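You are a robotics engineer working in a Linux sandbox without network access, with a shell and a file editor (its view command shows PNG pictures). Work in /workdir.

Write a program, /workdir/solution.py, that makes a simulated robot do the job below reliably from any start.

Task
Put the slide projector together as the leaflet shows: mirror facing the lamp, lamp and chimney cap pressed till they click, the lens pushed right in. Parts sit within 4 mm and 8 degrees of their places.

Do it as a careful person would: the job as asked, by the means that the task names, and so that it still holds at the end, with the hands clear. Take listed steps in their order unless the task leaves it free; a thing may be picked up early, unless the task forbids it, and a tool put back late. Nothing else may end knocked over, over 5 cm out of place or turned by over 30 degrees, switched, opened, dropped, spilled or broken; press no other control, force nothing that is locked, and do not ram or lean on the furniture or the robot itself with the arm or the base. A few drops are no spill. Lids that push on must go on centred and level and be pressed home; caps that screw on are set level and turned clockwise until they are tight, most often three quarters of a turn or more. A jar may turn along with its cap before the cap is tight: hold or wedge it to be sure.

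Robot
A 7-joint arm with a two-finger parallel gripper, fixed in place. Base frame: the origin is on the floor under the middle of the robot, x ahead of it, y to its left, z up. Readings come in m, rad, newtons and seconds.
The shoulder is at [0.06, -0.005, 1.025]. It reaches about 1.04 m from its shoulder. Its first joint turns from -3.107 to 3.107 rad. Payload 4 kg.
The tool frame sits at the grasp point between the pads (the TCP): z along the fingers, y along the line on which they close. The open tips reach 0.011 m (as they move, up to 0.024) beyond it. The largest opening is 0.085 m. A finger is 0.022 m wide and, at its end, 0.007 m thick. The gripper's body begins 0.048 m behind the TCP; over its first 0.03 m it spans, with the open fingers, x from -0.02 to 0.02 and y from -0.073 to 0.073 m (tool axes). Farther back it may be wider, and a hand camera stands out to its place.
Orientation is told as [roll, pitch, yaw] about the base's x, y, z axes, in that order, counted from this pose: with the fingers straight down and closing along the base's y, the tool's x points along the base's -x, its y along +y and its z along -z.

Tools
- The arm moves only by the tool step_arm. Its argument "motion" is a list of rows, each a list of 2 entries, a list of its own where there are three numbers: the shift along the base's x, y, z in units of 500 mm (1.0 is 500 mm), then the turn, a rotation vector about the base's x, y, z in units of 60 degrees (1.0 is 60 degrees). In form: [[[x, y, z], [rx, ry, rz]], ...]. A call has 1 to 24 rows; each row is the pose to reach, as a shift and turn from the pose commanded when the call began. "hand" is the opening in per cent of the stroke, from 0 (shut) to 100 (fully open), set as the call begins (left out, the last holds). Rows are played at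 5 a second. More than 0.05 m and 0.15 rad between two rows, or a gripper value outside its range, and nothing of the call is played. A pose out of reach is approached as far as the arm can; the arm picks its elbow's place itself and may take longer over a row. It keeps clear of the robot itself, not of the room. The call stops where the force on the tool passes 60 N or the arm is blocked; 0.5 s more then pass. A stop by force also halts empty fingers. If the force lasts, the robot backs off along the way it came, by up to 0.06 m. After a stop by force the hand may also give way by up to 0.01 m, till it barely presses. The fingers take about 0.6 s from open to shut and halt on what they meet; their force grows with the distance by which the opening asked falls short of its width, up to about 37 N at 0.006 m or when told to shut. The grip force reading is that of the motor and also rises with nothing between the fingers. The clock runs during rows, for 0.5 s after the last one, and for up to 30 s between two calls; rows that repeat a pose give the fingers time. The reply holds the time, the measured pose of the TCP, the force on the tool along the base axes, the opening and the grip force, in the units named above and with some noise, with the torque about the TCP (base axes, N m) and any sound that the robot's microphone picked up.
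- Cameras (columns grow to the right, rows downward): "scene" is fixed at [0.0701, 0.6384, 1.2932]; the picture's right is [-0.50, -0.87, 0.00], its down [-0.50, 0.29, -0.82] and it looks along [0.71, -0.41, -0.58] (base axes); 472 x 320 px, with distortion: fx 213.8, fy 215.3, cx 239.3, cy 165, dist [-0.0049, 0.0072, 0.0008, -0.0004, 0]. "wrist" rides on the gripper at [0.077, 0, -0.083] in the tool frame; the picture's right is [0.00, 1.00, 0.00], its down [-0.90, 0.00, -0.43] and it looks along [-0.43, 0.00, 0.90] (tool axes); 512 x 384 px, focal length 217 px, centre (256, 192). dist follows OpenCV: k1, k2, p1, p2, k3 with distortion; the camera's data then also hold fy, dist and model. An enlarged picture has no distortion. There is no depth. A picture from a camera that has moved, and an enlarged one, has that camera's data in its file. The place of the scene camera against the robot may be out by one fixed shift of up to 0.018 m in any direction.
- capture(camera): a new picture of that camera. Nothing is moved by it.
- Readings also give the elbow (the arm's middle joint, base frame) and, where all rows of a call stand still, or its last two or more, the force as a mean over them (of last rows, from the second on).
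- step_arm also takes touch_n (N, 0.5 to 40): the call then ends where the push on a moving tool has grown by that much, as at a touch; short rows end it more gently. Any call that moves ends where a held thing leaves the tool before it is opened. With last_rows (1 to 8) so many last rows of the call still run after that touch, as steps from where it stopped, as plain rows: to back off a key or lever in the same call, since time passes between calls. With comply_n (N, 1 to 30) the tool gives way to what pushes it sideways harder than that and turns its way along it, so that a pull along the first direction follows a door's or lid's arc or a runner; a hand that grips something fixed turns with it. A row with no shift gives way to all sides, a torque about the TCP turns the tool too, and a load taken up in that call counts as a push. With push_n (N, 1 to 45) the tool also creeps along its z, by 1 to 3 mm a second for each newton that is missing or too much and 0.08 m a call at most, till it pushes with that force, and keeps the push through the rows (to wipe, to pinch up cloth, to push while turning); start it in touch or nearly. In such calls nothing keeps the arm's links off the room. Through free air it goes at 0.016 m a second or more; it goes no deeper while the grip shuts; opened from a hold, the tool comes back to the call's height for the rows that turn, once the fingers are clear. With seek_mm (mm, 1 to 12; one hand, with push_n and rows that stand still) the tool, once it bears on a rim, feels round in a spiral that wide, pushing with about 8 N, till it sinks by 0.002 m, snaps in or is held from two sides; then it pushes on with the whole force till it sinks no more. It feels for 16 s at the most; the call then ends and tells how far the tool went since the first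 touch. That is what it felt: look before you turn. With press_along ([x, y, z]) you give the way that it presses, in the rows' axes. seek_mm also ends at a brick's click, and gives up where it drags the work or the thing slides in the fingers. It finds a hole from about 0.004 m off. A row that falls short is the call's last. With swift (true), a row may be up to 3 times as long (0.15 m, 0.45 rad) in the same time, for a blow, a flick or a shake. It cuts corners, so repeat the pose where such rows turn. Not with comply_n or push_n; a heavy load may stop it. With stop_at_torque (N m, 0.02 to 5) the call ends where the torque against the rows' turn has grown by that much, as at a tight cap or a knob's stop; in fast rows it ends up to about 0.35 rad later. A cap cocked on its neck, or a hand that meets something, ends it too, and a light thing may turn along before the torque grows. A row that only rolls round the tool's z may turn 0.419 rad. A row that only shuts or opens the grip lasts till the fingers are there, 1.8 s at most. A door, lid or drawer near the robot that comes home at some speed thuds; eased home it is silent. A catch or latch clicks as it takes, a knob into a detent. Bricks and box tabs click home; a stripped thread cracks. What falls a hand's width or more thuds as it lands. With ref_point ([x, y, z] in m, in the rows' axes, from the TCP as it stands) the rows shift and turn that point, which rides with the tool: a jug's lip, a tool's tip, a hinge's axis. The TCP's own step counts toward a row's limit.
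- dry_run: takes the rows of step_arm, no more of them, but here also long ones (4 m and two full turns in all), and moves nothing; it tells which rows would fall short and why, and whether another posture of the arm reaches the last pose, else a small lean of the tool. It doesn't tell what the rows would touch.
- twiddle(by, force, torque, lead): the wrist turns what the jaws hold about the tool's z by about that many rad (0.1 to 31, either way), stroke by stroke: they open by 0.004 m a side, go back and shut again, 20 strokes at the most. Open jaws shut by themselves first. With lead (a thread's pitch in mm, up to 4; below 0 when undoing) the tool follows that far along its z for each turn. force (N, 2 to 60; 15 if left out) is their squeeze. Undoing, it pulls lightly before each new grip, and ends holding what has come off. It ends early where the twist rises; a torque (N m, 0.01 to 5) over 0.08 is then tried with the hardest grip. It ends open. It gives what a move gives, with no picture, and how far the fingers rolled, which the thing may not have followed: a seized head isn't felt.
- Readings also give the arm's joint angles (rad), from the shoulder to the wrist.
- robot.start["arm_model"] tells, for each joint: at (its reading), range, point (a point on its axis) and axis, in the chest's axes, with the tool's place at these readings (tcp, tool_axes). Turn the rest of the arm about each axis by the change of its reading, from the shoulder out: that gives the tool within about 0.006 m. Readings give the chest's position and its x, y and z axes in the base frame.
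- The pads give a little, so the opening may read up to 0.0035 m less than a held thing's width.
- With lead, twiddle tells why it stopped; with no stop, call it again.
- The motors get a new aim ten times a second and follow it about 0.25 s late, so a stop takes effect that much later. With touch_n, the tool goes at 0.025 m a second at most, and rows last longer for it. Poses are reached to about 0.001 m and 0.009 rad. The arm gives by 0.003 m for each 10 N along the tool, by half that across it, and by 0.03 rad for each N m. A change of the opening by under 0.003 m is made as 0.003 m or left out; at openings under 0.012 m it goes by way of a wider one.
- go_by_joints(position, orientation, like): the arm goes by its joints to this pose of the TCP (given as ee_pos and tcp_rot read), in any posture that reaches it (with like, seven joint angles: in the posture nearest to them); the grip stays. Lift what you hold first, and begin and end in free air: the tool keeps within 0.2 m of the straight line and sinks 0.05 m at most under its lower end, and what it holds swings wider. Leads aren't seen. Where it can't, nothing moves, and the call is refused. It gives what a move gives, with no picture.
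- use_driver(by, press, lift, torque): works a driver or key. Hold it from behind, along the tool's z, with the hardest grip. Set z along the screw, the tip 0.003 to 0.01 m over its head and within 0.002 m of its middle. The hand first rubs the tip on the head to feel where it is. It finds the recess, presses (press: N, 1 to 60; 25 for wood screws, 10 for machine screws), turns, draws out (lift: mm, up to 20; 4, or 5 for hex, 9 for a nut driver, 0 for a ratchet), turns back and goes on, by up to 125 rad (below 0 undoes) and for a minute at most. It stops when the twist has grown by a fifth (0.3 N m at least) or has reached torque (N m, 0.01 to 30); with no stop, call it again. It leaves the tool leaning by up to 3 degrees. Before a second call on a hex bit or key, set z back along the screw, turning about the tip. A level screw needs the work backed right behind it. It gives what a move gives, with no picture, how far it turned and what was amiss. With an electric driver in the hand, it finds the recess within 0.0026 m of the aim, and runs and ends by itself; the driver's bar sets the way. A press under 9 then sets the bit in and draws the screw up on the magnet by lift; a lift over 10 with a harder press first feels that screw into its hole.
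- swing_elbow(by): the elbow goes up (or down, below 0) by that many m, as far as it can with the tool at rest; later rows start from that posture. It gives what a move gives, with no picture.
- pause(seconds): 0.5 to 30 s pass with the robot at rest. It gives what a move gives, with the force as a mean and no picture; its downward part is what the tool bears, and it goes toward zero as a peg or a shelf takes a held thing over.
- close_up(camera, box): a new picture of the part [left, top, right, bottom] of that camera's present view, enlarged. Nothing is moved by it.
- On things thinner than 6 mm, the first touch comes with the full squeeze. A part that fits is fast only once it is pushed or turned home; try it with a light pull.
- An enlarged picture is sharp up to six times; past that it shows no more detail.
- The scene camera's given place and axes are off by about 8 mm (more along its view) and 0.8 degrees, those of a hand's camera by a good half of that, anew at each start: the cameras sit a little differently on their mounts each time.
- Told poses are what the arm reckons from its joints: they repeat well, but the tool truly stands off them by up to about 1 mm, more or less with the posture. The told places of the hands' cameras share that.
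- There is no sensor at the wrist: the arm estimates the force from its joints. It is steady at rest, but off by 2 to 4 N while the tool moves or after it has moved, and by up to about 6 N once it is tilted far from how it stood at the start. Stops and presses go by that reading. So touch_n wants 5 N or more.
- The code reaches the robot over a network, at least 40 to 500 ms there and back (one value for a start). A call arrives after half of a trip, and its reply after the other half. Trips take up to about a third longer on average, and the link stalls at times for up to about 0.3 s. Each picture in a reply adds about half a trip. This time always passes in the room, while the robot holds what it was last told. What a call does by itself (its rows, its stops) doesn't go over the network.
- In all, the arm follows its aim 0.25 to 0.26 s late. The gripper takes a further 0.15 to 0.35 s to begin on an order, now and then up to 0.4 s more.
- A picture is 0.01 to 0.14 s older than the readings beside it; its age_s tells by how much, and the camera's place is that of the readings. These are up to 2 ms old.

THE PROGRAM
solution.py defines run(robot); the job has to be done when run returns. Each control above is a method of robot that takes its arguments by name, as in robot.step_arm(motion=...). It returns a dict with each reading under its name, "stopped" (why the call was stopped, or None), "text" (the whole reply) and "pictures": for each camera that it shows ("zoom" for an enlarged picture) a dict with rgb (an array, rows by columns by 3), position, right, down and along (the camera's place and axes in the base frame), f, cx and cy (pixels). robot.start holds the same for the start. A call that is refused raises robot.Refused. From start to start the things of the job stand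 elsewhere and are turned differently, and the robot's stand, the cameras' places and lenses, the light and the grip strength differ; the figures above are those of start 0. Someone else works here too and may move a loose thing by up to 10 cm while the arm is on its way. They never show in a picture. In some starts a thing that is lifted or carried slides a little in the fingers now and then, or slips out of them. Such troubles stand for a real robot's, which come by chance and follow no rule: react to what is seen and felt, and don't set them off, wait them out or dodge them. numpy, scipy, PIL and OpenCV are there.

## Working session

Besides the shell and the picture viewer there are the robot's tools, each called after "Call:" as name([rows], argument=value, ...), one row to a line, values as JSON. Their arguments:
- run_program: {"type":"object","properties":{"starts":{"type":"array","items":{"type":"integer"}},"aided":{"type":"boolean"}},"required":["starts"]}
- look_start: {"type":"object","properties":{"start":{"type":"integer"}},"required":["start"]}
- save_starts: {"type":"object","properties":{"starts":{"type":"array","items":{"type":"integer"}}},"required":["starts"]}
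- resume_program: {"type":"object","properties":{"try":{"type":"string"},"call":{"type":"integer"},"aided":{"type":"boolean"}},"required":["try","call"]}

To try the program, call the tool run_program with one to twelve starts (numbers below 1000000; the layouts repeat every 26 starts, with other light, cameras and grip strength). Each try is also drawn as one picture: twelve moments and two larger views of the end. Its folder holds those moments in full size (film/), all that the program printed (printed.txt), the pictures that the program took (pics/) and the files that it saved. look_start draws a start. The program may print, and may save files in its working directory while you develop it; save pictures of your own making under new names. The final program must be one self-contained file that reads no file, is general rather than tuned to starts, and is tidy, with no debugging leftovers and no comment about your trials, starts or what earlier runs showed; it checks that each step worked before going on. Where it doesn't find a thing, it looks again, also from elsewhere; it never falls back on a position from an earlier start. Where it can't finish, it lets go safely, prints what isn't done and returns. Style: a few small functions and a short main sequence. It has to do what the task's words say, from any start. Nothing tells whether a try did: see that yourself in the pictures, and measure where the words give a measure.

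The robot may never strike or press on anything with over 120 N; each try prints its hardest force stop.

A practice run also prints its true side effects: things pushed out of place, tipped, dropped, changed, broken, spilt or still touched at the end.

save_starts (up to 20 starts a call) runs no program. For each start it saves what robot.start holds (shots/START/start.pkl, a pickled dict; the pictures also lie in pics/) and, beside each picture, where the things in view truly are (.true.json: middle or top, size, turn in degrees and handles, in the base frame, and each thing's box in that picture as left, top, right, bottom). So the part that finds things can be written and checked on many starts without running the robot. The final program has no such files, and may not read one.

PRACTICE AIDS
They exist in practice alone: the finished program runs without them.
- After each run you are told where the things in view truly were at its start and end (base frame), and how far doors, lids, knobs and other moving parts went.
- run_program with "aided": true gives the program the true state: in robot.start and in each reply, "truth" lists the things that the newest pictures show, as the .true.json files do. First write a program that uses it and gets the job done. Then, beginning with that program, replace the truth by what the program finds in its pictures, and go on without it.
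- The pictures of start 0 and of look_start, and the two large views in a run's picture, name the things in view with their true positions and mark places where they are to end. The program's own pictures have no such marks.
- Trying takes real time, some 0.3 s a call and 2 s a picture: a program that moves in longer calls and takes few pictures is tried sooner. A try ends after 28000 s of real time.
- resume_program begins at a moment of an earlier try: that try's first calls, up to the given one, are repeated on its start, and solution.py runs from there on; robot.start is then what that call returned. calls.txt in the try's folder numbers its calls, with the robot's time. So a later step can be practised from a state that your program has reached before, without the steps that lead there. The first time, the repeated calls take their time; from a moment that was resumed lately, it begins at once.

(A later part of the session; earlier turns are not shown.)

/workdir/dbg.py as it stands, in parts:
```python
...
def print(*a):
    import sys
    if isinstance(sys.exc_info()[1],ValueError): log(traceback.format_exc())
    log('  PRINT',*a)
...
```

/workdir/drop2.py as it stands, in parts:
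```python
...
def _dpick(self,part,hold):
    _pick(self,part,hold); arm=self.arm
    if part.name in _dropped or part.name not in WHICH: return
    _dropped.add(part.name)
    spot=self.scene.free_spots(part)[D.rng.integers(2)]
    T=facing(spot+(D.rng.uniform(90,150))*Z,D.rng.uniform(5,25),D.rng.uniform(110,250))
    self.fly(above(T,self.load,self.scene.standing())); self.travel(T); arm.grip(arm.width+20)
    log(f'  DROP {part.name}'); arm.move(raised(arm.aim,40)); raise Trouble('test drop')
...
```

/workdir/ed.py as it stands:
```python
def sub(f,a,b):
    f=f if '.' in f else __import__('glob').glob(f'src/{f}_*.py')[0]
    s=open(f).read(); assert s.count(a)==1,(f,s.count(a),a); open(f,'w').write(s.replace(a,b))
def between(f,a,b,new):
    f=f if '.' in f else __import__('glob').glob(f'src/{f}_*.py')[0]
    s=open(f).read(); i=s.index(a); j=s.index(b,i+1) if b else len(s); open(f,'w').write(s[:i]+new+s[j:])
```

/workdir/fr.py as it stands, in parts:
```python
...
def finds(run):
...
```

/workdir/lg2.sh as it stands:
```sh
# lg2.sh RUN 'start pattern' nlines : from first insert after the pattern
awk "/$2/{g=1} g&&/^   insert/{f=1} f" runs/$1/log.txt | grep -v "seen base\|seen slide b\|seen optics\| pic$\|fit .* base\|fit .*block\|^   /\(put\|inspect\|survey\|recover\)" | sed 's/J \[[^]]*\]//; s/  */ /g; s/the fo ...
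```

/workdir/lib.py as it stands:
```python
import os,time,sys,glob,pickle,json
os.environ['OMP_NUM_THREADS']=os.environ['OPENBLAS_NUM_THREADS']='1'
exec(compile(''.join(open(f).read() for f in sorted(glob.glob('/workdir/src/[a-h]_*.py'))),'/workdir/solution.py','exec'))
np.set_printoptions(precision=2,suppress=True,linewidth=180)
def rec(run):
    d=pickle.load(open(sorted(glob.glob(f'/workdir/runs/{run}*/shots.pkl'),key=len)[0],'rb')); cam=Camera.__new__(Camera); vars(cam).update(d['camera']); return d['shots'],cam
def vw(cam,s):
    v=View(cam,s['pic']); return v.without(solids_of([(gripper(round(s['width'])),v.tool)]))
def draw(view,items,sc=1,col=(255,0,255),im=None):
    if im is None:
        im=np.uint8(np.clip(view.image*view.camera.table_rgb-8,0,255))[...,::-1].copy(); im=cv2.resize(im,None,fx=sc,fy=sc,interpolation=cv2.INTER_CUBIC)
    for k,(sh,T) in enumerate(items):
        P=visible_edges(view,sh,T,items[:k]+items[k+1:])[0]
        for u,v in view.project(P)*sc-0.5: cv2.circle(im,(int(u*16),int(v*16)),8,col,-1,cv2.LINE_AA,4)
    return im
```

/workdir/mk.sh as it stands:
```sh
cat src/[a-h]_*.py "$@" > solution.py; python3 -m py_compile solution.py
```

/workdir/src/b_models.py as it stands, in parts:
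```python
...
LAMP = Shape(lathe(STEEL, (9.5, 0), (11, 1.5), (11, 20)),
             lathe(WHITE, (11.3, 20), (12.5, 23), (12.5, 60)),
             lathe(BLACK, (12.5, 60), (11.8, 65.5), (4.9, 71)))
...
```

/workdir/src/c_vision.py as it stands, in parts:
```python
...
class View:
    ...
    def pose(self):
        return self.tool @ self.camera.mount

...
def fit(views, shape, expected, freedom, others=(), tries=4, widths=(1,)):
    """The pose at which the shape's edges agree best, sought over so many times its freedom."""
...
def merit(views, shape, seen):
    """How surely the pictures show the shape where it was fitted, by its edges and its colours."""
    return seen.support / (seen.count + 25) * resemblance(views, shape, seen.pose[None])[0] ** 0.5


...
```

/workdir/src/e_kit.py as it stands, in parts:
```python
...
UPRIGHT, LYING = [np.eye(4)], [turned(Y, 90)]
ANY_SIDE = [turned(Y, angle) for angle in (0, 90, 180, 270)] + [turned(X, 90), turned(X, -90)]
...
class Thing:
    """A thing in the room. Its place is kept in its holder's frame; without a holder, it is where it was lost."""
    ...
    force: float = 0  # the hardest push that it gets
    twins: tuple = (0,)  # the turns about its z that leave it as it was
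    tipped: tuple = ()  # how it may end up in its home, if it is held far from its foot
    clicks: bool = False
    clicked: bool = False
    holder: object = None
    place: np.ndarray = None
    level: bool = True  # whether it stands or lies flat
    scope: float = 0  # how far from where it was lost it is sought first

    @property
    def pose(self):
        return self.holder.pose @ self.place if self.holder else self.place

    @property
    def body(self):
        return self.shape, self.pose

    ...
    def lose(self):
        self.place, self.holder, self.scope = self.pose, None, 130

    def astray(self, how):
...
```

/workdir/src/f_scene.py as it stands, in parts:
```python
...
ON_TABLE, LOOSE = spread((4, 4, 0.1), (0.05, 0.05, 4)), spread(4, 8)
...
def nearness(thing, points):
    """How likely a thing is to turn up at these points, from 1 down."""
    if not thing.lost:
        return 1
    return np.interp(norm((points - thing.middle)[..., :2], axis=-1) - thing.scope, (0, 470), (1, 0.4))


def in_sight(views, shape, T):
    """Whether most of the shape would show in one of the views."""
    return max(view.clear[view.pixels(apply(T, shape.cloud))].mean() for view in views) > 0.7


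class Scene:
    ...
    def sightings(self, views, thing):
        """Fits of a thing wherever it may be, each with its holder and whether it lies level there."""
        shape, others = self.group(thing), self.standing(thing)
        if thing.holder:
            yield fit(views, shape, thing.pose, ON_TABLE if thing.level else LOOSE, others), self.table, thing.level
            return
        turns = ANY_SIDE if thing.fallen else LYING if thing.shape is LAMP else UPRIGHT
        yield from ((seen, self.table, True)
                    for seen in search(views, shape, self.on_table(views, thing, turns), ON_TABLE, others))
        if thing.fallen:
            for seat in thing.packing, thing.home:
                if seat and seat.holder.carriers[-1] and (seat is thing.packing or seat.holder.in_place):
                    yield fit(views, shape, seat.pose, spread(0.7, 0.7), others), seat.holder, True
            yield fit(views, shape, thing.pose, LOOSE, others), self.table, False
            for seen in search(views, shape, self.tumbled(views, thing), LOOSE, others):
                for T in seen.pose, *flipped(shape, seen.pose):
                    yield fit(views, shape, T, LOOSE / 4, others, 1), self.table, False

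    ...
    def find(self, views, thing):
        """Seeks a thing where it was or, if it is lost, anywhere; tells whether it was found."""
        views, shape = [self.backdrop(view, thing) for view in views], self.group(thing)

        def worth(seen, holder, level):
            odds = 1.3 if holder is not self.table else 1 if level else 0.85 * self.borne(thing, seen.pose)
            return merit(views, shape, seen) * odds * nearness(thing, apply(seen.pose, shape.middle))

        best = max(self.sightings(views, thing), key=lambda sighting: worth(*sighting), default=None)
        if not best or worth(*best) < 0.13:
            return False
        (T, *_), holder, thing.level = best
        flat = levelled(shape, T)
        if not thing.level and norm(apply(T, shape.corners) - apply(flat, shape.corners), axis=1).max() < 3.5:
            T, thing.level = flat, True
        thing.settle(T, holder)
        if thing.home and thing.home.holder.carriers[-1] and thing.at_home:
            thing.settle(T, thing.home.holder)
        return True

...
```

Call:
run_program(starts=[140,148,154,155,156,158,159,160,161,163], aided=true)

```text
start 140: the program ran to its end; ended at 704 s after 314 calls; force stops 0; side effects: none; picture: runs/042_start140/film.png
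truly, at the start (base frame, m): projector base middle [0.529, 0.168, 0.782], turned -107.0 degrees; lamp mirror middle [0.564, 0.51, 0.779], turned -89.0 degrees; condenser lens middle [0.563, 0.548, 0.779], turned -89.0 degrees; heat filter middle [0.565, 0.434, 0.779], turned -89.0 degrees; condenser lens middle [0.565, 0.472, 0.779], turned -89.0 degrees; lamp hood middle [0.804, 0.481, 0.785], turned -4.0 degrees; slide carrier middle [0.619, -0.065, 0.773], turned -54.0 degrees; mountain slide middle [0.655, -0.096, 0.769], turned -54.0 degrees; mountain slide middle [0.677, -0.126, 0.769], turned -54.0 degrees; projection lens middle [0.711, -0.172, 0.781], turned -54.0 degrees; projector lamp middle [0.497, 0.372, 0.753], turned -14.0 degrees; chimney cap middle [0.687, 0.132, 0.751], turned 100.0 degrees; slide block middle [0.672, -0.119, 0.754], turned -54.0 degrees
truly, at the end (base frame, m): projector base middle [0.529, 0.168, 0.782], turned -107.0 degrees; heat filter middle [0.531, 0.17, 0.784], turned -107.0 degrees; condenser lens middle [0.522, 0.144, 0.784], turned -108.0 degrees; lamp hood middle [0.54, 0.204, 0.809], turned -107.0 degrees; slide carrier middle [0.48, 0.115, 0.777], turned -107.0 degrees; mountain slide middle [0.509, 0.106, 0.794], turned -107.0 degrees; mountain slide middle [0.45, 0.123, 0.794], turned -107.0 degrees; projection lens middle [0.495, 0.059, 0.793], turned -107.0 degrees; chimney cap middle [0.549, 0.232, 0.858], turned -39.0 degrees

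start 148: the program ran to its end; ended at 711 s after 314 calls; force stops 0; side effects: none; picture: runs/042_start148/film.png
truly, at the start (base frame, m): projector base middle [0.624, 0.085, 0.782], turned 128.0 degrees; lamp mirror middle [0.661, 0.392, 0.779], turned -84.0 degrees; condenser lens middle [0.657, 0.43, 0.779], turned -84.0 degrees; heat filter middle [0.669, 0.317, 0.779], turned -84.0 degrees; condenser lens middle [0.665, 0.355, 0.779], turned -84.0 degrees; lamp hood middle [0.953, 0.366, 0.785], turned -22.0 degrees; slide carrier middle [0.569, -0.112, 0.773], turned -93.0 degrees; mountain slide middle [0.578, -0.158, 0.769], turned -93.0 degrees; mountain slide middle [0.576, -0.196, 0.769], turned -93.0 degrees; projection lens middle [0.573, -0.254, 0.781], turned -93.0 degrees; projector lamp middle [0.564, 0.275, 0.753], turned -48.0 degrees; chimney cap middle [0.799, 0.053, 0.751], turned 170.0 degrees
truly, at the end (base frame, m): projector base middle [0.624, 0.085, 0.782], turned 128.0 degrees; heat filter middle [0.626, 0.084, 0.784], turned 128.0 degrees; condenser lens middle [0.608, 0.106, 0.784], turned 128.0 degrees; lamp hood middle [0.646, 0.057, 0.809], turned 128.0 degrees; slide carrier middle [0.608, 0.157, 0.777], turned 128.0 degrees; mountain slide middle [0.583, 0.137, 0.794], turned 128.0 degrees; mountain slide middle [0.632, 0.177, 0.794], turned 128.0 degrees; projection lens middle [0.553, 0.175, 0.793], turned 128.0 degrees; chimney cap middle [0.664, 0.034, 0.858], turned -54.0 degrees; slide block middle [0.576, -0.187, 0.754], turned -93.0 degrees

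start 154: the program ran to its end; ended at 297 s after 134 calls; force stops 0; side effects: none; picture: runs/042_start154/film.png
truly, at the start (base frame, m): projector base middle [0.591, 0.023, 0.782], turned 27.0 degrees; lamp mirror middle [0.479, 0.342, 0.779], turned -89.0 degrees; condenser lens middle [0.478, 0.38, 0.779], turned -89.0 degrees; heat filter middle [0.481, 0.266, 0.779], turned -89.0 degrees; condenser lens middle [0.48, 0.304, 0.779], turned -89.0 degrees; lamp hood middle [0.77, 0.28, 0.785], turned 173.0 degrees; slide carrier middle [0.622, -0.189, 0.773], turned -115.0 degrees; mountain slide middle [0.613, -0.235, 0.769], turned -115.0 degrees; mountain slide middle [0.597, -0.269, 0.769], turned -115.0 degrees; projection lens middle [0.573, -0.321, 0.781], turned -115.0 degrees; projector lamp middle [0.631, 0.243, 0.753], turned 102.0 degrees; chimney cap middle [0.814, -0.197, 0.751], turned 6.0 degrees; optics block middle [0.48, 0.308, 0.75], turned -89.0 degrees
truly, at the end (base frame, m): projector base middle [0.543, -0.012, 0.782], turned 25.0 degrees; lamp mirror middle [0.479, 0.342, 0.779], turned -89.0 degrees; condenser lens middle [0.478, 0.38, 0.779], turned -89.0 degrees; heat filter middle [0.481, 0.266, 0.779], turned -89.0 degrees; condenser lens middle [0.48, 0.304, 0.779], turned -89.0 degrees; lamp hood middle [0.77, 0.28, 0.785], turned 173.0 degrees; slide carrier middle [0.622, -0.189, 0.773], turned -115.0 degrees; mountain slide middle [0.613, -0.235, 0.769], turned -115.0 degrees; mountain slide middle [0.597, -0.269, 0.769], turned -115.0 degrees; projection lens middle [0.573, -0.321, 0.781], turned -115.0 degrees; projector lamp middle [0.631, 0.243, 0.753], turned 102.0 degrees; chimney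 cap middle [0.814, -0.197, 0.751], turned 6.0 degrees; optics block middle [0.48, 0.308, 0.75], turned -89.0 degrees

start 155: the program ran to its end; ended at 514 s after 255 calls; force stops 0; side effects: none; picture: runs/042_start155/film.png
truly, at the start (base frame, m): projector base middle [0.653, -0.045, 0.782], turned -80.0 degrees; lamp mirror middle [0.631, 0.279, 0.779], turned -75.0 degrees; condenser lens middle [0.621, 0.316, 0.779], turned -75.0 degrees; heat filter middle [0.65, 0.206, 0.779], turned -75.0 degrees; condenser lens middle [0.64, 0.242, 0.779], turned -75.0 degrees; lamp hood middle [0.775, 0.291, 0.785], turned 92.0 degrees; slide carrier middle [0.654, -0.271, 0.773], turned -121.0 degrees; mountain slide middle [0.64, -0.316, 0.769], turned -121.0 degrees; mountain slide middle [0.62, -0.348, 0.769], turned -121.0 degrees; projection lens middle [0.591, -0.398, 0.781], turned -121.0 degrees; projector lamp middle [0.528, 0.184, 0.753], turned 139.0 degrees; chimney cap middle [0.793, -0.237, 0.751], turned -6.0 degrees; slide block middle [0.625, -0.341, 0.754], turned -121.0 degrees
truly, at the end (base frame, m): projector base middle [0.653, -0.045, 0.782], turned -80.0 degrees; heat filter middle [0.653, -0.043, 0.784], turned -80.0 degrees; condenser lens middle [0.657, -0.071, 0.784], turned -80.0 degrees; lamp hood middle [0.646, -0.008, 0.809], turned -80.0 degrees; slide carrier middle [0.634, -0.115, 0.777], turned -80.0 degrees; mountain slide middle [0.664, -0.11, 0.794], turned -80.0 degrees; mountain slide middle [0.602, -0.121, 0.794], turned -80.0 degrees; projection lens middle [0.673, -0.157, 0.793], turned -80.0 degrees; chimney cap middle [0.641, 0.021, 0.858], turned 111.0 degrees; optics block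 middle [0.639, 0.246, 0.75], turned -75.0 degrees

start 156: the program ran to its end; ended at 619 s after 261 calls; force stops 0; side effects: none; picture: runs/042_start156/film.png
truly, at the start (base frame, m): projector base middle [0.645, 0.064, 0.782], turned -18.0 degrees; lamp mirror middle [0.624, 0.392, 0.779], turned -90.0 degrees; condenser lens middle [0.624, 0.43, 0.779], turned -90.0 degrees; heat filter middle [0.624, 0.316, 0.779], turned -90.0 degrees; condenser lens middle [0.624, 0.354, 0.779], turned -90.0 degrees; lamp hood middle [0.824, 0.419, 0.785], turned -66.0 degrees; slide carrier middle [0.633, -0.1, 0.773], turned -112.0 degrees; mountain slide middle [0.625, -0.147, 0.769], turned -112.0 degrees; mountain slide middle [0.611, -0.182, 0.769], turned -112.0 degrees; projection lens middle [0.589, -0.235, 0.781], turned -112.0 degrees; projector lamp middle [0.506, 0.29, 0.753], turned 167.0 degrees; chimney cap middle [0.776, -0.181, 0.751], turned 47.0 degrees; optics block middle [0.624, 0.358, 0.75], turned -90.0 degrees
truly, at the end (base frame, m): projector base middle [0.645, 0.064, 0.782], turned -18.0 degrees; lamp hood middle [0.61, 0.075, 0.809], turned -18.0 degrees; slide carrier middle [0.699, 0.015, 0.777], turned -17.0 degrees; mountain slide middle [0.708, 0.044, 0.794], turned -17.0 degrees; mountain slide middle [0.689, -0.014, 0.794], turned -17.0 degrees; projection lens middle [0.754, 0.03, 0.793], turned -18.0 degrees; chimney cap middle [0.582, 0.084, 0.858], turned 56.0 degrees; slide block middle [0.618, -0.163, 0.754], turned -107.0 degrees

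start 158: the program ran to its end; ended at 717 s after 324 calls; force stops 0; side effects: none; picture: runs/042_start158/film.png
truly, at the start (base frame, m): projector base middle [0.68, 0.089, 0.782], turned 26.0 degrees; lamp mirror middle [0.54, 0.372, 0.779], turned -90.0 degrees; condenser lens middle [0.54, 0.41, 0.779], turned -90.0 degrees; heat filter middle [0.54, 0.296, 0.779], turned -90.0 degrees; condenser lens middle [0.54, 0.334, 0.779], turned -90.0 degrees; lamp hood middle [0.749, 0.468, 0.785], turned 93.0 degrees; slide carrier middle [0.599, -0.152, 0.773], turned -54.0 degrees; mountain slide middle [0.635, -0.182, 0.769], turned -54.0 degrees; mountain slide middle [0.658, -0.213, 0.769], turned -54.0 degrees; projection lens middle [0.692, -0.259, 0.781], turned -54.0 degrees; projector lamp middle [0.759, 0.279, 0.753], turned 167.0 degrees; chimney cap middle [0.895, -0.138, 0.751], turned 85.0 degrees; optics block middle [0.54, 0.338, 0.75], turned -90.0 degrees
truly, at the end (base frame, m): projector base middle [0.676, 0.087, 0.782], turned 27.0 degrees; lamp hood middle [0.643, 0.071, 0.809], turned 27.0 degrees; slide carrier middle [0.749, 0.09, 0.777], turned 27.0 degrees; mountain slide middle [0.735, 0.118, 0.794], turned 27.0 degrees; mountain slide middle [0.762, 0.063, 0.794], turned 27.0 degrees; projection lens middle [0.78, 0.14, 0.793], turned 26.0 degrees; chimney cap middle [0.617, 0.058, 0.858], turned -179.0 degrees; optics block middle [0.539, 0.338, 0.75], turned -90.0 degrees; slide block middle [0.652, -0.204, 0.754], turned -54.0 degrees

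start 159: the program ran to its end; ended at 605 s after 276 calls; force stops 0; side effects: none; picture: runs/042_start159/film.png
truly, at the start (base frame, m): projector base middle [0.623, -0.015, 0.782], turned 171.0 degrees; lamp mirror middle [0.526, 0.35, 0.779], turned -111.0 degrees; condenser lens middle [0.54, 0.386, 0.779], turned -111.0 degrees; heat filter middle [0.498, 0.28, 0.779], turned -111.0 degrees; condenser lens middle [0.512, 0.315, 0.779], turned -111.0 degrees; lamp hood middle [0.764, 0.2, 0.785], turned -97.0 degrees; slide carrier middle [0.576, -0.17, 0.773], turned -105.0 degrees; mountain slide middle [0.575, -0.217, 0.769], turned -105.0 degrees; mountain slide middle [0.565, -0.254, 0.769], turned -105.0 degrees; projection lens middle [0.549, -0.309, 0.781], turned -105.0 degrees; projector lamp middle [0.584, 0.162, 0.753], turned -46.0 degrees; chimney cap middle [0.702, -0.259, 0.751], turned -30.0 degrees; slide block middle [0.567, -0.246, 0.754], turned -105.0 degrees
truly, at the end (base frame, m): projector base middle [0.623, -0.015, 0.782], turned 171.0 degrees; lamp hood middle [0.66, -0.02, 0.809], turned 171.0 degrees; slide carrier middle [0.563, 0.026, 0.777], turned 171.0 degrees; mountain slide middle [0.559, -0.004, 0.794], turned 171.0 degrees; mountain slide middle [0.568, 0.057, 0.794], turned 170.0 degrees; projection lens middle [0.51, 0.003, 0.793], turned 171.0 degrees; chimney cap middle [0.689, -0.024, 0.858], turned 148.0 degrees; slide block middle [0.567, -0.246, 0.754], turned -105.0 degrees

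start 160: the program ran to its end; ended at 572 s after 269 calls; force stops 0; side effects: none; picture: runs/042_start160/film.png
truly, at the start (base frame, m): projector base middle [0.529, 0.025, 0.782], turned 150.0 degrees; lamp mirror middle [0.513, 0.425, 0.779], turned -124.0 degrees; condenser lens middle [0.534, 0.457, 0.779], turned -124.0 degrees; heat filter middle [0.47, 0.362, 0.779], turned -124.0 degrees; condenser lens middle [0.492, 0.394, 0.779], turned -124.0 degrees; lamp hood middle [0.646, 0.315, 0.785], turned 86.0 degrees; slide carrier middle [0.536, -0.204, 0.773], turned -119.0 degrees; mountain slide middle [0.523, -0.25, 0.769], turned -119.0 degrees; mountain slide middle [0.505, -0.283, 0.769], turned -119.0 degrees; projection lens middle [0.477, -0.333, 0.781], turned -119.0 degrees; projector lamp middle [0.488, 0.226, 0.752], turned 112.0 degrees; chimney cap middle [0.726, -0.048, 0.751], turned 163.0 degrees; slide block middle [0.509, -0.275, 0.754], turned -119.0 degrees
truly, at the end (base frame, m): projector base middle [0.492, -0.025, 0.782], turned 149.0 degrees; lamp hood middle [0.524, -0.044, 0.809], turned 149.0 degrees; slide carrier middle [0.451, 0.035, 0.777], turned 149.0 degrees; mountain slide middle [0.435, 0.009, 0.794], turned 149.0 degrees; mountain slide middle [0.467, 0.061, 0.794], turned 149.0 degrees; projection lens middle [0.394, 0.033, 0.793], turned 149.0 degrees; chimney cap middle [0.549, -0.059, 0.858], turned 78.0 degrees; slide block middle [0.509, -0.276, 0.754], turned -119.0 degrees

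start 161: the program ran to its end; ended at 589 s after 278 calls; force stops 0; side effects: none; picture: runs/042_start161/film.png
truly, at the start (base frame, m): projector base middle [0.591, -0.012, 0.782], turned 10.0 degrees; lamp mirror middle [0.431, 0.354, 0.779], turned -87.0 degrees; condenser lens middle [0.429, 0.392, 0.779], turned -87.0 degrees; heat filter middle [0.436, 0.278, 0.779], turned -87.0 degrees; condenser lens middle [0.433, 0.316, 0.779], turned -87.0 degrees; lamp hood middle [0.651, 0.403, 0.785], turned -1.0 degrees; slide carrier middle [0.48, -0.203, 0.773], turned -90.0 degrees; mountain slide middle [0.491, -0.249, 0.769], turned -90.0 degrees; mountain slide middle [0.491, -0.287, 0.769], turned -90.0 degrees; projection lens middle [0.49, -0.344, 0.781], turned -90.0 degrees; projector lamp middle [0.551, 0.27, 0.753], turned 65.0 degrees; chimney cap middle [0.706, -0.163, 0.751], turned -97.0 degrees; slide block middle [0.491, -0.278, 0.754], turned -90.0 degrees
truly, at the end (base frame, m): projector base middle [0.627, 0.04, 0.782], turned 11.0 degrees; lamp hood middle [0.591, 0.033, 0.809], turned 11.0 degrees; slide carrier middle [0.697, 0.023, 0.777], turned 11.0 degrees; mountain slide middle [0.691, 0.053, 0.794], turned 11.0 degrees; mountain slide middle [0.703, -0.007, 0.794], turned 11.0 degrees; projection lens middle [0.738, 0.063, 0.793], turned 11.0 degrees; chimney cap middle [0.562, 0.027, 0.858], turned -40.0 degrees; optics block middle [0.433, 0.32, 0.75], turned -87.0 degrees

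start 163: the program ran to its end; ended at 592 s after 287 calls; force stops 0; side effects: none; picture: runs/042_start163/film.png
truly, at the start (base frame, m): projector base middle [0.577, 0.026, 0.782], turned -89.0 degrees; lamp mirror middle [0.521, 0.454, 0.779], turned -99.0 degrees; condenser lens middle [0.527, 0.492, 0.779], turned -99.0 degrees; heat filter middle [0.508, 0.379, 0.779], turned -99.0 degrees; condenser lens middle [0.514, 0.417, 0.779], turned -99.0 degrees; lamp hood middle [0.743, 0.182, 0.785], turned -20.0 degrees; slide carrier middle [0.537, -0.18, 0.773], turned -80.0 degrees; mountain slide middle [0.555, -0.223, 0.769], turned -80.0 degrees; mountain slide middle [0.562, -0.261, 0.769], turned -80.0 degrees; projection lens middle [0.572, -0.317, 0.781], turned -80.0 degrees; projector lamp middle [0.715, 0.316, 0.753], turned -155.0 degrees; chimney cap middle [0.716, -0.105, 0.751], turned 88.0 degrees; slide block middle [0.56, -0.252, 0.754], turned -80.0 degrees
truly, at the end (base frame, m): projector base middle [0.577, 0.026, 0.782], turned -89.0 degrees; heat filter middle [0.577, 0.028, 0.784], turned -89.0 degrees; condenser lens middle [0.577, 0.0, 0.784], turned -90.0 degrees; lamp hood middle [0.577, 0.063, 0.809], turned -89.0 degrees; slide carrier middle [0.546, -0.04, 0.777], turned -89.0 degrees; mountain slide middle [0.576, -0.04, 0.794], turned -89.0 degrees; mountain slide middle [0.514, -0.04, 0.794], turned -89.0 degrees; projection lens middle [0.577, -0.088, 0.793], turned -89.0 degrees; chimney cap middle [0.576, 0.093, 0.858], turned 117.0 degrees; slide block middle [0.56, -0.252, 0.754], turned -80.0 degrees
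```

```bash
cd /workdir && python3 cm.py 042 | cut -c1-900; grep -n "TROUBLE\|find base\|find leaf\|mount\|seen base" runs/042_start154/log.txt | cut -c1-150 | head -40
```

```text
## start140 f:lamp+.18 lamp: lamp.44(8,13°) lamp.45(8,13°) !!the lamp lies the other way round!! lamp: !!the lamp lies the other way round!! lamp: lamp.19(0,0°) lamp.19(0,0°) lamp.20(0,0°) lamp.20(0,0°) lamp.05(0,1°) lamp.03(0,0°) lamp.03(0,0°) lamp.05(1,0°) !!the lamp is not where it was!! lamp: lamp.25(3,1°) lamp.25(3,1°) lamp.25(3,1°) lamp.17(0,0°) lamp.24(0,1°) lamp.24(0,1°)<slid[1.9,1.0,0.2]err[-1.0,-0.8,2.6]><slid[1.3,1.0,0.1]err[-0.6,-0.8,3.2]> S*[0.7,-6.4,1.1] heat filt: 12 chim cap: 12* firs slid: S seco slid: S lens:  slid.29(0,0°) END 821s
## start148 lamp: PLAN> lamp.18(1,0°) lamp.18(1,0°) lamp.18(0,0°) lamp.18(0,0°) lamp.21(2,0°) lamp.22(3,1°)  lamp.21(1,1°) lamp.21(1,0°) lamp.21(1,0°) lamp.18(1,0°) lamp.17(1,0°)<slid[0.7,1.1,0.7]err[-2.6,-1.1,1.3]><slid[1.1,1.0,1.4]err[-2.8,-1.1,0.4]> 12* rear cond: [1.1,1.9,1.0] heat filt: 1 hood: PLAN> chim cap: 12* slid carr:  slid.66(5,4°) firs slid: S1[0.2,1.9,0.6] seco slid:  seco.48(4,3°) lens:  slid.23(1,0°) END 824s
## start154 lamp: base.04(0,0°) !!the base is not where it was!! f:base+.16 lamp: base.13(0,0°) !!the base is not where it was!! f:base+.16 lamp: base.13(0,0°) !!the base is not where it was!! f:base+.18 lamp: base.12(0,0°) !!the base is not where it was!! f:base+.19 lamp: base.13(0,0°) !!the base is not where it was!! f:base+.16 lamp: base.11(0,0°) !!the base is not where it was!! f:base+.15 lamp: base.11(0,0°) !!the base is not where it was!! f:base+.17 lamp: base.11(0,0°) !!the base is not where it was!! !!it failed too often!! END 330s
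## start155 lamp: lamp.25(2,0°) lamp.20(0,0°) lamp.20(0,0°) lamp.23(0,0°) lamp.23(0,0°) S12*[0.7,-4.2,1.4] heat filt: 12 f:hood+.19 hood: 12 chim cap: * seco slid:<slid[1.2,1.7,-0.6]err[-0.5,-1.4,2.6]> lens:  END 641s
## start156 lamp: lamp.20(0,0°) lamp.20(0,0°) lamp.20(0,0°) lamp.20(0,0°) S123*[1.8,-14.0,1.2] rear cond:<slid[0.4,0.1,-0.7]err[-1.1,0.0,2.7]> heat filt: 1 hood: 1 chim cap:<slid[3.4,-0.0,0.8]err[-2.4,0.3,0.6]> 123* slid carr:  slid.60(7,11°) seco slid: slid.45(11,5°) seco.47(4,1°)<slid[2.1,1.3,15.5]err[-1.5,-1.0,-11.9]><slid[1.7,1.3,16.1]err[-1.5,-1.2,-15.8]> 1 lens: [0.3,1.9,0.7] END 715s
## start158 lamp: lamp.21(1,0°) lamp.21(1,0°) lamp.21(1,0°) lamp.21(1,0°) lamp.03(0,0°) lamp.01(0,0°) lamp.01(0,0°) lamp.03(0,0°) !!the lamp is not where it was!! lamp: lamp.22(4,1°) lamp.15(0,0°) 12* mirr: mirr.68(7,0°)<slid[0.8,0.9,6.5]err[-0.8,-0.6,0.3]> mirr.67(7,0°)<slid[0.3,0.4,6.2]err[-0.1,-0.2,0.5]> fron cond: fron.67(6,0°)<slid[1.4,0.5,4.4]err[-1.1,-0.3,1.4]> fron.65(6,0°)<slid[1.3,0.5,4.6]err[-0.8,-0.2,1.1]> heat filt: 1 f:hood-.00 f:chimcap-.00 hood: !!row 5: the held thing left the tool!! hood: 12 chim cap: 12* slid carr:  slid.67(7,10°) firs slid:<slid[-1.0,-0.2,4.9]err[3.2,0.4,-6.1]> firs.63(4,0°)<slid[-1.0,-0.2,5.1]err[1.0,0.5,-0.9]> S firs.71(4,1°) seco slid: 1 lens: S base.25(1,0°) slid.55(7,10°) END 850s
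## start159 lamp: lamp.25(2,2°) lamp.23(2,0°) lamp.16(1,0°) lamp.15(1,0°) 123* heat filt: 12 chim cap: chim.00(0,0°) !!the chimney cap is not where it was!! chim cap: 12* slid carr: 1 slid.69(6,7°) seco slid: 1 lens:  END 740s
## start160 lamp: base.09(1,0°) !!the base is not where it was!! f:base-.06 lamp: lamp.25(1,0°) lamp.25(1,0°) lamp.18(1,0°) lamp.19(1,0°) 12* heat filt: 12 f:optibloc+.15 f:hood-.00 chim cap: 123* firs slid: S lens:  slid.59(8,10°) END 685s
## start161 lamp: base.07(0,0°) !!the base is not where it was!! f:base-.02 lamp: lamp.25(2,1°) lamp.25(2,1°) lamp.25(3,0°) lamp.25(3,0°) lamp.16(0,0°) lamp.15(0,0°) lamp.25(0,0°) lamp.70(19,15°)<slid[2.2,-1.3,8.7]err[-2.1,0.9,1.5]> lamp.22(0,0°) lamp.67(18,15°)<slid[2.1,-0.9,8.2]err[-1.6,0.4,1.4]> 123*[0.5,-2.8,0.4] mirr: mirr.64(8,0°)<slid[-0.5,-1.3,7.5]err[-1.0,0.8,0.2]> mirr.61(8,0°)<slid[-0.6,-1.3,6.7]err[-0.8,0.8,1.1]> S fron cond: fron.60(6,0°)<slid[-0.3,-1.5,5.8]err[-0.7,1.1,0.2]> fron.62(7,1°)<slid[-0.7,-1.7,5.0]err[-0.2,1.2,1.6]> heat filt: 12[1.2,-0.3,2.6] hood: hood.56(4,0°)<slid[-1.0,-0.8,4.2]err[0.2,0.3,-0.1]> hood.48(4,0°)<slid[-0.7,-1.1,4.1]err[-0.1,0.5,-0.0]> 12[1.9,-1.1,0.7] chim cap: 12* slid carr: 1 slid.66(6,5°) f:optibloc+.18 slid.29(0,2°) firs slid: S seco slid: S lens:  slid.27(2,1°) END 730s
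## start163 lamp: PLAN> lamp.15(0,0°) lamp.15(0,0°) lamp.20(3,2°) lamp.20(3,2°) lamp.13(0,0°) lamp.13(0,0°)  chim.22(1,0°) lamp.20(1,0°) lamp.19(1,0°) lamp.23(1,0°)<slid[-0.0,0.9,1.2]err[-2.7,-0.8,2.2]> 123*[2.1,-5.4,3.8] heat filt: 1 chim cap: chim.00(0,0°) !!the chimney cap is not where it was!! chim cap: 123* slid carr: S lens:  slid.27(0,0°) END 724s
14:    find leaflet 1 True 0.33 level  2.2s
15:    find base 1 True 0.42 level err [-0.7  2.2  0.4] yaw -0.5 tilt 0.1/0 2.8s
23:    seen base err [ 0.2 -0.4  0.6] yaw -0.6 tilt 0.1/0 0.4s
25:    seen base err [-0.1 -1.   0.6] yaw -0.4 tilt 0.1/0 0.4s
27:    seen base err [-0.3 -0.6  0.6] yaw -0.5 tilt 0.1/0 0.4s
28:    find base 0 True 0.50 level err [ 0.1 -0.8  0.6] yaw -0.6 tilt 0.1/0 0.5s
29:    find leaflet 0 True 0.64 level  0.2s
35:   mount [ 2.3  0.9  3.3 -4.3  0.4 -1.2] [591.1  22.1 740.1]
43:  !! TROUBLE the base is not where it was
60:    find base 0 True 0.16 level err [50.4 22.8  0.6] yaw 0.0 tilt 0.1/0 0.6s
61:    find leaflet 0 True 0.67 level  0.3s
76:  !! TROUBLE the base is not where it was
93:    find base 0 True 0.16 level err [50.7 23.   0.6] yaw 0.0 tilt 0.1/0 0.7s
94:    find leaflet 0 True 0.64 level  0.3s
109:  !! TROUBLE the base is not where it was
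126:    find base 0 True 0.18 level err [50.8 23.   0.6] yaw -0.1 tilt 0.1/0 0.7s
127:    find leaflet 0 True 0.61 level  0.3s
142:  !! TROUBLE the base is not where it was
159:    find base 0 True 0.19 level err [50.9 22.9  0.6] yaw -0.0 tilt 0.1/0 0.7s
160:    find leaflet 0 True 0.64 level  0.3s
175:  !! TROUBLE the base is not where it was
192:    find base 0 True 0.16 level err [50.9 22.9  0.6] yaw -0.0 tilt 0.1/0 0.7s
193:    find leaflet 0 True 0.65 level  0.3s
208:  !! TROUBLE the base is not where it was
225:    find base 0 True 0.15 level err [50.8 22.9  0.6] yaw -0.1 tilt 0.1/0 0.6s
226:    find leaflet 0 True 0.66 level  0.3s
241:  !! TROUBLE the base is not where it was
258:    find base 0 True 0.17 level err [50.8 23.1  0.6] yaw -0.0 tilt 0.1/0 0.6s
259:    find leaflet 0 True 0.67 level  0.3s
274:  !! TROUBLE the base is not where it was
276:  !! TROUBLE it failed too often
```

```bash
cd /workdir && awk '/== first slide/{f=1} f' runs/042_start156/log.txt | grep -v "seen base\|seen optics\|fit .* base\|fit .*optics" | sed 's/J \[[^]]*\]//; s/  */ /g; s/the force on the tool changed.*//' | cut -c1-150 | awk '/== second/{f=1} f' | head -48; echo; awk '/== lamp/{f=1} f' runs/042_start140/log.txt | grep "lamp\|pic$" | sed 's/  */ /g' | cut -c1-120 | head -60
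```

```text
== second slide (606s real)
 plan second slide True (3, 0.0, array([ 0., 0., -1.]), 'slide carrier', np.float64(0.0)) 0.0s
 pick
 #215 514.5s 13 [ 610.3 -181.3 914.2] [ 0. 0. 158.] F [-0.9 1.5 -0.1] w 16.1 
 #216 pic
 fit 0.55 [ 0.3 -0.1 0. -0. -0. -0. ] 455 slide block
 seen slide block err [-0.5 0.6 -4.4] yaw -0.1 tilt 0.1/0 0.3s
 fit 0.55 [ 0. -0. 0. -0. -0. -0.] 455 slide block
 seen slide block err [-0.5 0.6 -4.4] yaw -0.1 tilt 0.1/0 0.3s
 fit 0.73 [-0.1 0.1 0. -0. 0.1 -0.1] 74 second slide
 seen second slide err [-0.7 0. -0.3] yaw -0.2 tilt 0.2/0 0.1s
 #217 517.7s 2 hand=19.9 [ 610. -181.3 914.1] [ 0. -0. 158.] F [-0.9 1.1 -0.2] w 16.1 
 #218 522.3s 4 touch_n=14 [ 610.4 -181.3 825. ] [ 0. -0. 158.] F [-0.7 0.2 2.6] w 16.1 
 #219 pic
 fit 0.65 [-0.4 0.2 0. -0. 0. 0. ] 404 slide block
 seen slide block err [-0.9 0.9 -4.4] yaw -0.1 tilt 0.1/0 0.3s
 fit 0.70 [-0.1 -0. 0. -0.1 0.2 0.1] 74 second slide
 seen second slide err [-1.1 0.3 -0.3] yaw -0.1 tilt 0.3/0 0.1s
 #220 525.4s 3 touch_n=10 [ 609.7 -180.7 795.3] [ 0. -0. 158.] F [-0.3 0.6 2.7] w 16.1 
 #221 527.3s 2 hand=0.0 [ 609.9 -180.6 795.4] [ 0. -0. 158.] F [-0.7 -0.5 2. ] w 2.8 
 #222 529.1s 5 [ 610.2 -181.2 819.1] [ 0. -0. 158.] F [-0.8 1.1 -1.6] w 2.8 
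 /pick 
 put
 #223 532.6s 13 [688. -16. 941.2] [ 0. 1. -108.] F [-1.2 0.5 1.5] w 2.8 
 #224 pic
 fit 0.45 [ 3.8 11.1 -0. -0. 0. 5.2] 145 slide block
 seen slide block err [-1.1 0.9 -4.4] yaw 0.1 tilt 0.1/0 0.2s
 fit 0.53 [0.1 0. 0. 0.2 0.1 0.4] 191 slide carrier
 seen slide carrier err [-0.9 0.6 -0.5] yaw 0.7 tilt 0.6/0 0.2s
 fit 0.47 [ 0.7 0.5 3.6 -0.7 0. -0.1] 52 second slide
 hold second slide slid [ 2.1 1.3 15.5] err [ -1.5 -1. -11.9] 11.8] yaw 0.3 tilt 1.0/2
 #225 538.8s 3 touch_n=14 [687.6 -16.6 870.3] [ -1. 1. -108.] F [-0.9 0.2 0.9] w 2.8 
 #226 pic
 fit 0.52 [ 0.3 0.2 0.2 -0.3 0.2 -0. ] 88 second slide
 hold second slide slid [ 1.7 1.3 16.1] err [ -1.5 -1.2 -15.8] 15.8] yaw 0.5 tilt 1.0/1
 fit 0.64 [-0.2 0.4 0. 0.1 0.4 -0.1] 152 slide carrier
 seen slide carrier err [-1.1 0.2 -0.5] yaw 0.3 tilt 0.8/0 0.2s
 #227 541.6s 2 touch_n=8 [687.9 -16.4 861.1] [ -1. 1. -108.] F [-0.6 1.2 2. ] w 2.8 
 insert
 #228 544.0s 2 touch_n=7 [688.8 -16.6 835.8] [ -1. 1. -108.] F [-0.3 0.9 1.5] w 2.8 stopped in row 2: 
 #229 546.4s 8 push_n=10 [690.6 -17. 835.9] [ -0. 1. -108.] F [-2.2 -0.5 9.4] w 3.2 
 /insert [ 3.1 14.8 0.7]
 #230 548.4s 2 hand=20.2 [690.4 -16.9 836. ] [ -0. 1. -107.] F [0. 0.4 1.6] w 16.8 
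 #231 550.2s 5 [689.2 -16.1 869.8] [ -0. 1. -107.] F [-0.8 0.9 -1.1] w 16.8 
 /put 
 inspect
 #232 pic
 fit 0.53 [ 0.9 0.2 -0. -0.1 -0.6 -0.2] 245 slide carrier

== lamp (124s real)
 plan lamp True (25, 0.25, array([ 0.7, 0. , -0.7]), 'base', np.float64(3.03)) 0.3s
 #20 pic
 fit 0.27 [-0.4 1. -0. 0. -0. -1.1] 197 lamp
 fit 0.44 [ -6.9 -8.3 0. 0. -0. -12.6] 206 lamp
 fit 0.45 [ -7. -8.3 0. 0. -0. -12.9] 206 lamp
 fit 0.27 [-0.4 1. -0. 0. -0. -1.1] 197 lamp
 !! TROUBLE the lamp lies the other way round
 PRINT Trouble: the lamp lies the other way round
 #26 pic
 #28 pic
 #30 pic
 #32 pic
 find lamp 0 True 0.20 level err [-2.6 -9.3 -0.3] yaw -103.7 tilt 89.9/90 0.2s
== lamp (158s real)
 plan lamp True (25, 0.35000000000000003, array([-0.9, 0.2, -0.3]), 'base', np.float64(3.57)) 0.2s
 #35 pic
 fit 0.35 [-0.6 -0.3 -0. 0. -0. -0.2] 199 lamp
 fit 0.50 [ 2.3 10.1 -0. 0. -0. -0.2] 214 lamp
 fit 0.50 [ 2.3 10.2 -0. 0. -0. -0.2] 214 lamp
 fit 0.35 [-0.6 -0.3 -0. 0. -0. -0.2] 199 lamp
 !! TROUBLE the lamp lies the other way round
 PRINT Trouble: the lamp lies the other way round
 #41 pic
 #43 pic
 #45 pic
 #47 pic
 find lamp 0 True 0.26 level err [ 0.1 0.2 -0.3] yaw 76.9 tilt 90.1/90 0.2s
== lamp (183s real)
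 plan lamp True (25, 0.35000000000000003, array([ 0.7, -0. , -0.7]), 'base', np.float64(3.29)) 0.1s
 #51 pic
 fit 0.53 [-0.4 -0.4 -0. 0. -0. 0.3] 178 lamp
 fit 0.19 [-0.3 0.2 0. 0. -0. -0.1] 205 lamp
 fit 0.19 [-0.4 0. 0. 0. -0. -0.1] 206 lamp
 fit 0.53 [-0.4 -0.4 -0. 0. -0. 0.3] 178 lamp
 seen lamp err [-0.2 -0.2 -0.3] yaw 77.3 tilt 90.1/90 0.8s
 fit 0.53 [-0.1 -0. -0. 0. -0. 0.1] 179 lamp
 fit 0.20 [-0.4 -0. -0. 0. -0. -0.4] 206 lamp
 fit 0.20 [-0.4 -0.1 -0. 0. -0. -0.3] 205 lamp
 fit 0.53 [-0.1 -0. -0. 0. -0. 0.1] 179 lamp
 seen lamp err [-0.2 -0.2 -0.3] yaw 77.4 tilt 90.1/90 0.9s
 #54 pic
 fit 0.05 [ 0.2 -0. -0. 0. -0. 0.7] 155 lamp
 fit 0.03 [-0.2 -0.1 -0. -0. 0. -0.4] 180 lamp
 fit 0.03 [-0.2 -0.1 -0. -0. 0. -0.4] 180 lamp
 fit 0.05 [-0.6 0. -0. 0. -0. -0.1] 154 lamp
 !! TROUBLE the lamp is not where it was
 PRINT Trouble: the lamp is not where it was
 #60 pic
 #62 pic
 #64 pic
 #66 pic
 #68 pic
 #70 pic
 #72 pic
 find lamp 1 True 0.36 level err [ 0.3 0.8 -0.6] yaw -1.3 tilt 90.0/90 19.6s
== lamp (264s real)
 plan lamp True (25, 0.25, array([ 0. , 0.7, -0.7]), 'base', np.float64(2.38)) 0.1s
 #76 pic
 fit 0.52 [-0.9 -0.3 -0. 0. 0. 1.6] 180 lamp
```

```bash
cd /workdir && cat > e24.py <<'E'
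from ed import *
sub('f','''        if thing.holder:
            yield fit(views, shape, thing.pose, ON_TABLE if thing.level else LOOSE, others), self.table, thing.level
            return
        turns = ANY_SIDE if thing.fallen else LYING if thing.shape is LAMP else UPRIGHT
''','''        if thing.holder:
            seen = fit(views, shape, thing.pose, ON_TABLE if thing.level else LOOSE, others)
            yield seen, self.table, thing.level
            if merit(views, shape, seen) > 0.28 or not thing.level or not in_sight(views, *thing.body):
                return
        turns = ([pose(turn=thing.pose[:3, :3])] if thing.holder else ANY_SIDE if thing.fallen
                 else LYING if thing.shape is LAMP else UPRIGHT)
''')
sub('f','''    if not thing.lost:
        return 1
''','''    if thing.place is None:
        return 1
''')
sub('e','''    scope: float = 0  # how far from where it was lost it is sought first
''','''    scope: float = 130  # how far from its last place it is sought first
''')
sub('e','''self.pose, None, 130
''','''self.pose, None, Thing.scope
''')
sub('f','''"""Seeks a thing where it was or, if it is lost, anywhere; tells whether it was found."""''','''"""Seeks a thing where it was or, if it does not show well there, anywhere; tells whether it was found."""''')
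E
python3 e24.py; cat > t22.py <<'E'
from fr import *
# replays all recorded finds of things that stand on the table; lists the misses
for run in sys.argv[1:]:
    o=''; t0=time.time(); n0=0
    for n,c,h,mk in finds(run):
        if h!='table' or n=='leaflet' or n0>25: continue
        sc,views,th,tr=mk(); n0+=1; t1=time.time(); was=th.middle; r=sc.find(views,th); dt=time.time()-t1
        if dt>1.5: o+=f' {n[:4]}#{c}'+('' if r else '-')
        if r and (norm(th.middle-was)>6 or tr and min(norm(np.array(t['centre'])*1e3-th.middle) for t in tr)>6): o+=f' [{n[:4]}#{c} moved {norm(th.middle-was):.0f} err {min([norm(np.array(t["centre"])*1e3-th.middle) for t in tr],default=-1):.0f}]'
    print(run,round(time.time()-t0),o,flush=True)
E
(timeout 560 python3 t22.py 042_start154 042_start140 042_start155 042_start156 042_start148 > p1.txt 2>&1 & timeout 560 python3 t22.py 042_start158 042_start159 042_start160 042_start161 042_start163 > p2.txt 2>&1; wait; cat p1.txt p2.txt | cut -c1-400)
```

```text
042_start154 42  base#32 [base#32 moved 60 err 1] base#48 [base#48 moved 56 err 1] base#64 [base#64 moved 56 err 1] base#80 [base#80 moved 56 err 1] base#96 [base#96 moved 57 err 1]
042_start140 23  lamp#32 [lamp#32 moved 9 err 1]
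042_start155 11 
042_start156 11 
042_start148 17  base#312
042_start158 21 
042_start159 17  slid#274
042_start160 20  base#32 [base#32 moved 62 err 1]
042_start161 24  base#32 [base#32 moved 64 err 1] slid#32 opti#32
042_start163 18  slid#169
```

```bash
cd /workdir && sed -e "s/^WHICH=.*/WHICH=('slide carrier','chimney cap')/" -e "s/D.rng.uniform(5,25),D.rng.uniform(110,250))/D.rng.uniform(5,25),D.rng.uniform(110,250))\n    if part.shape is CAP: T=facing(spot*(1,1,1)+130*Z+40*X,80,180)/" drop2.py > drop3.py && sh mk.sh dbg.py drop3.py
```

```text
(no output)
```

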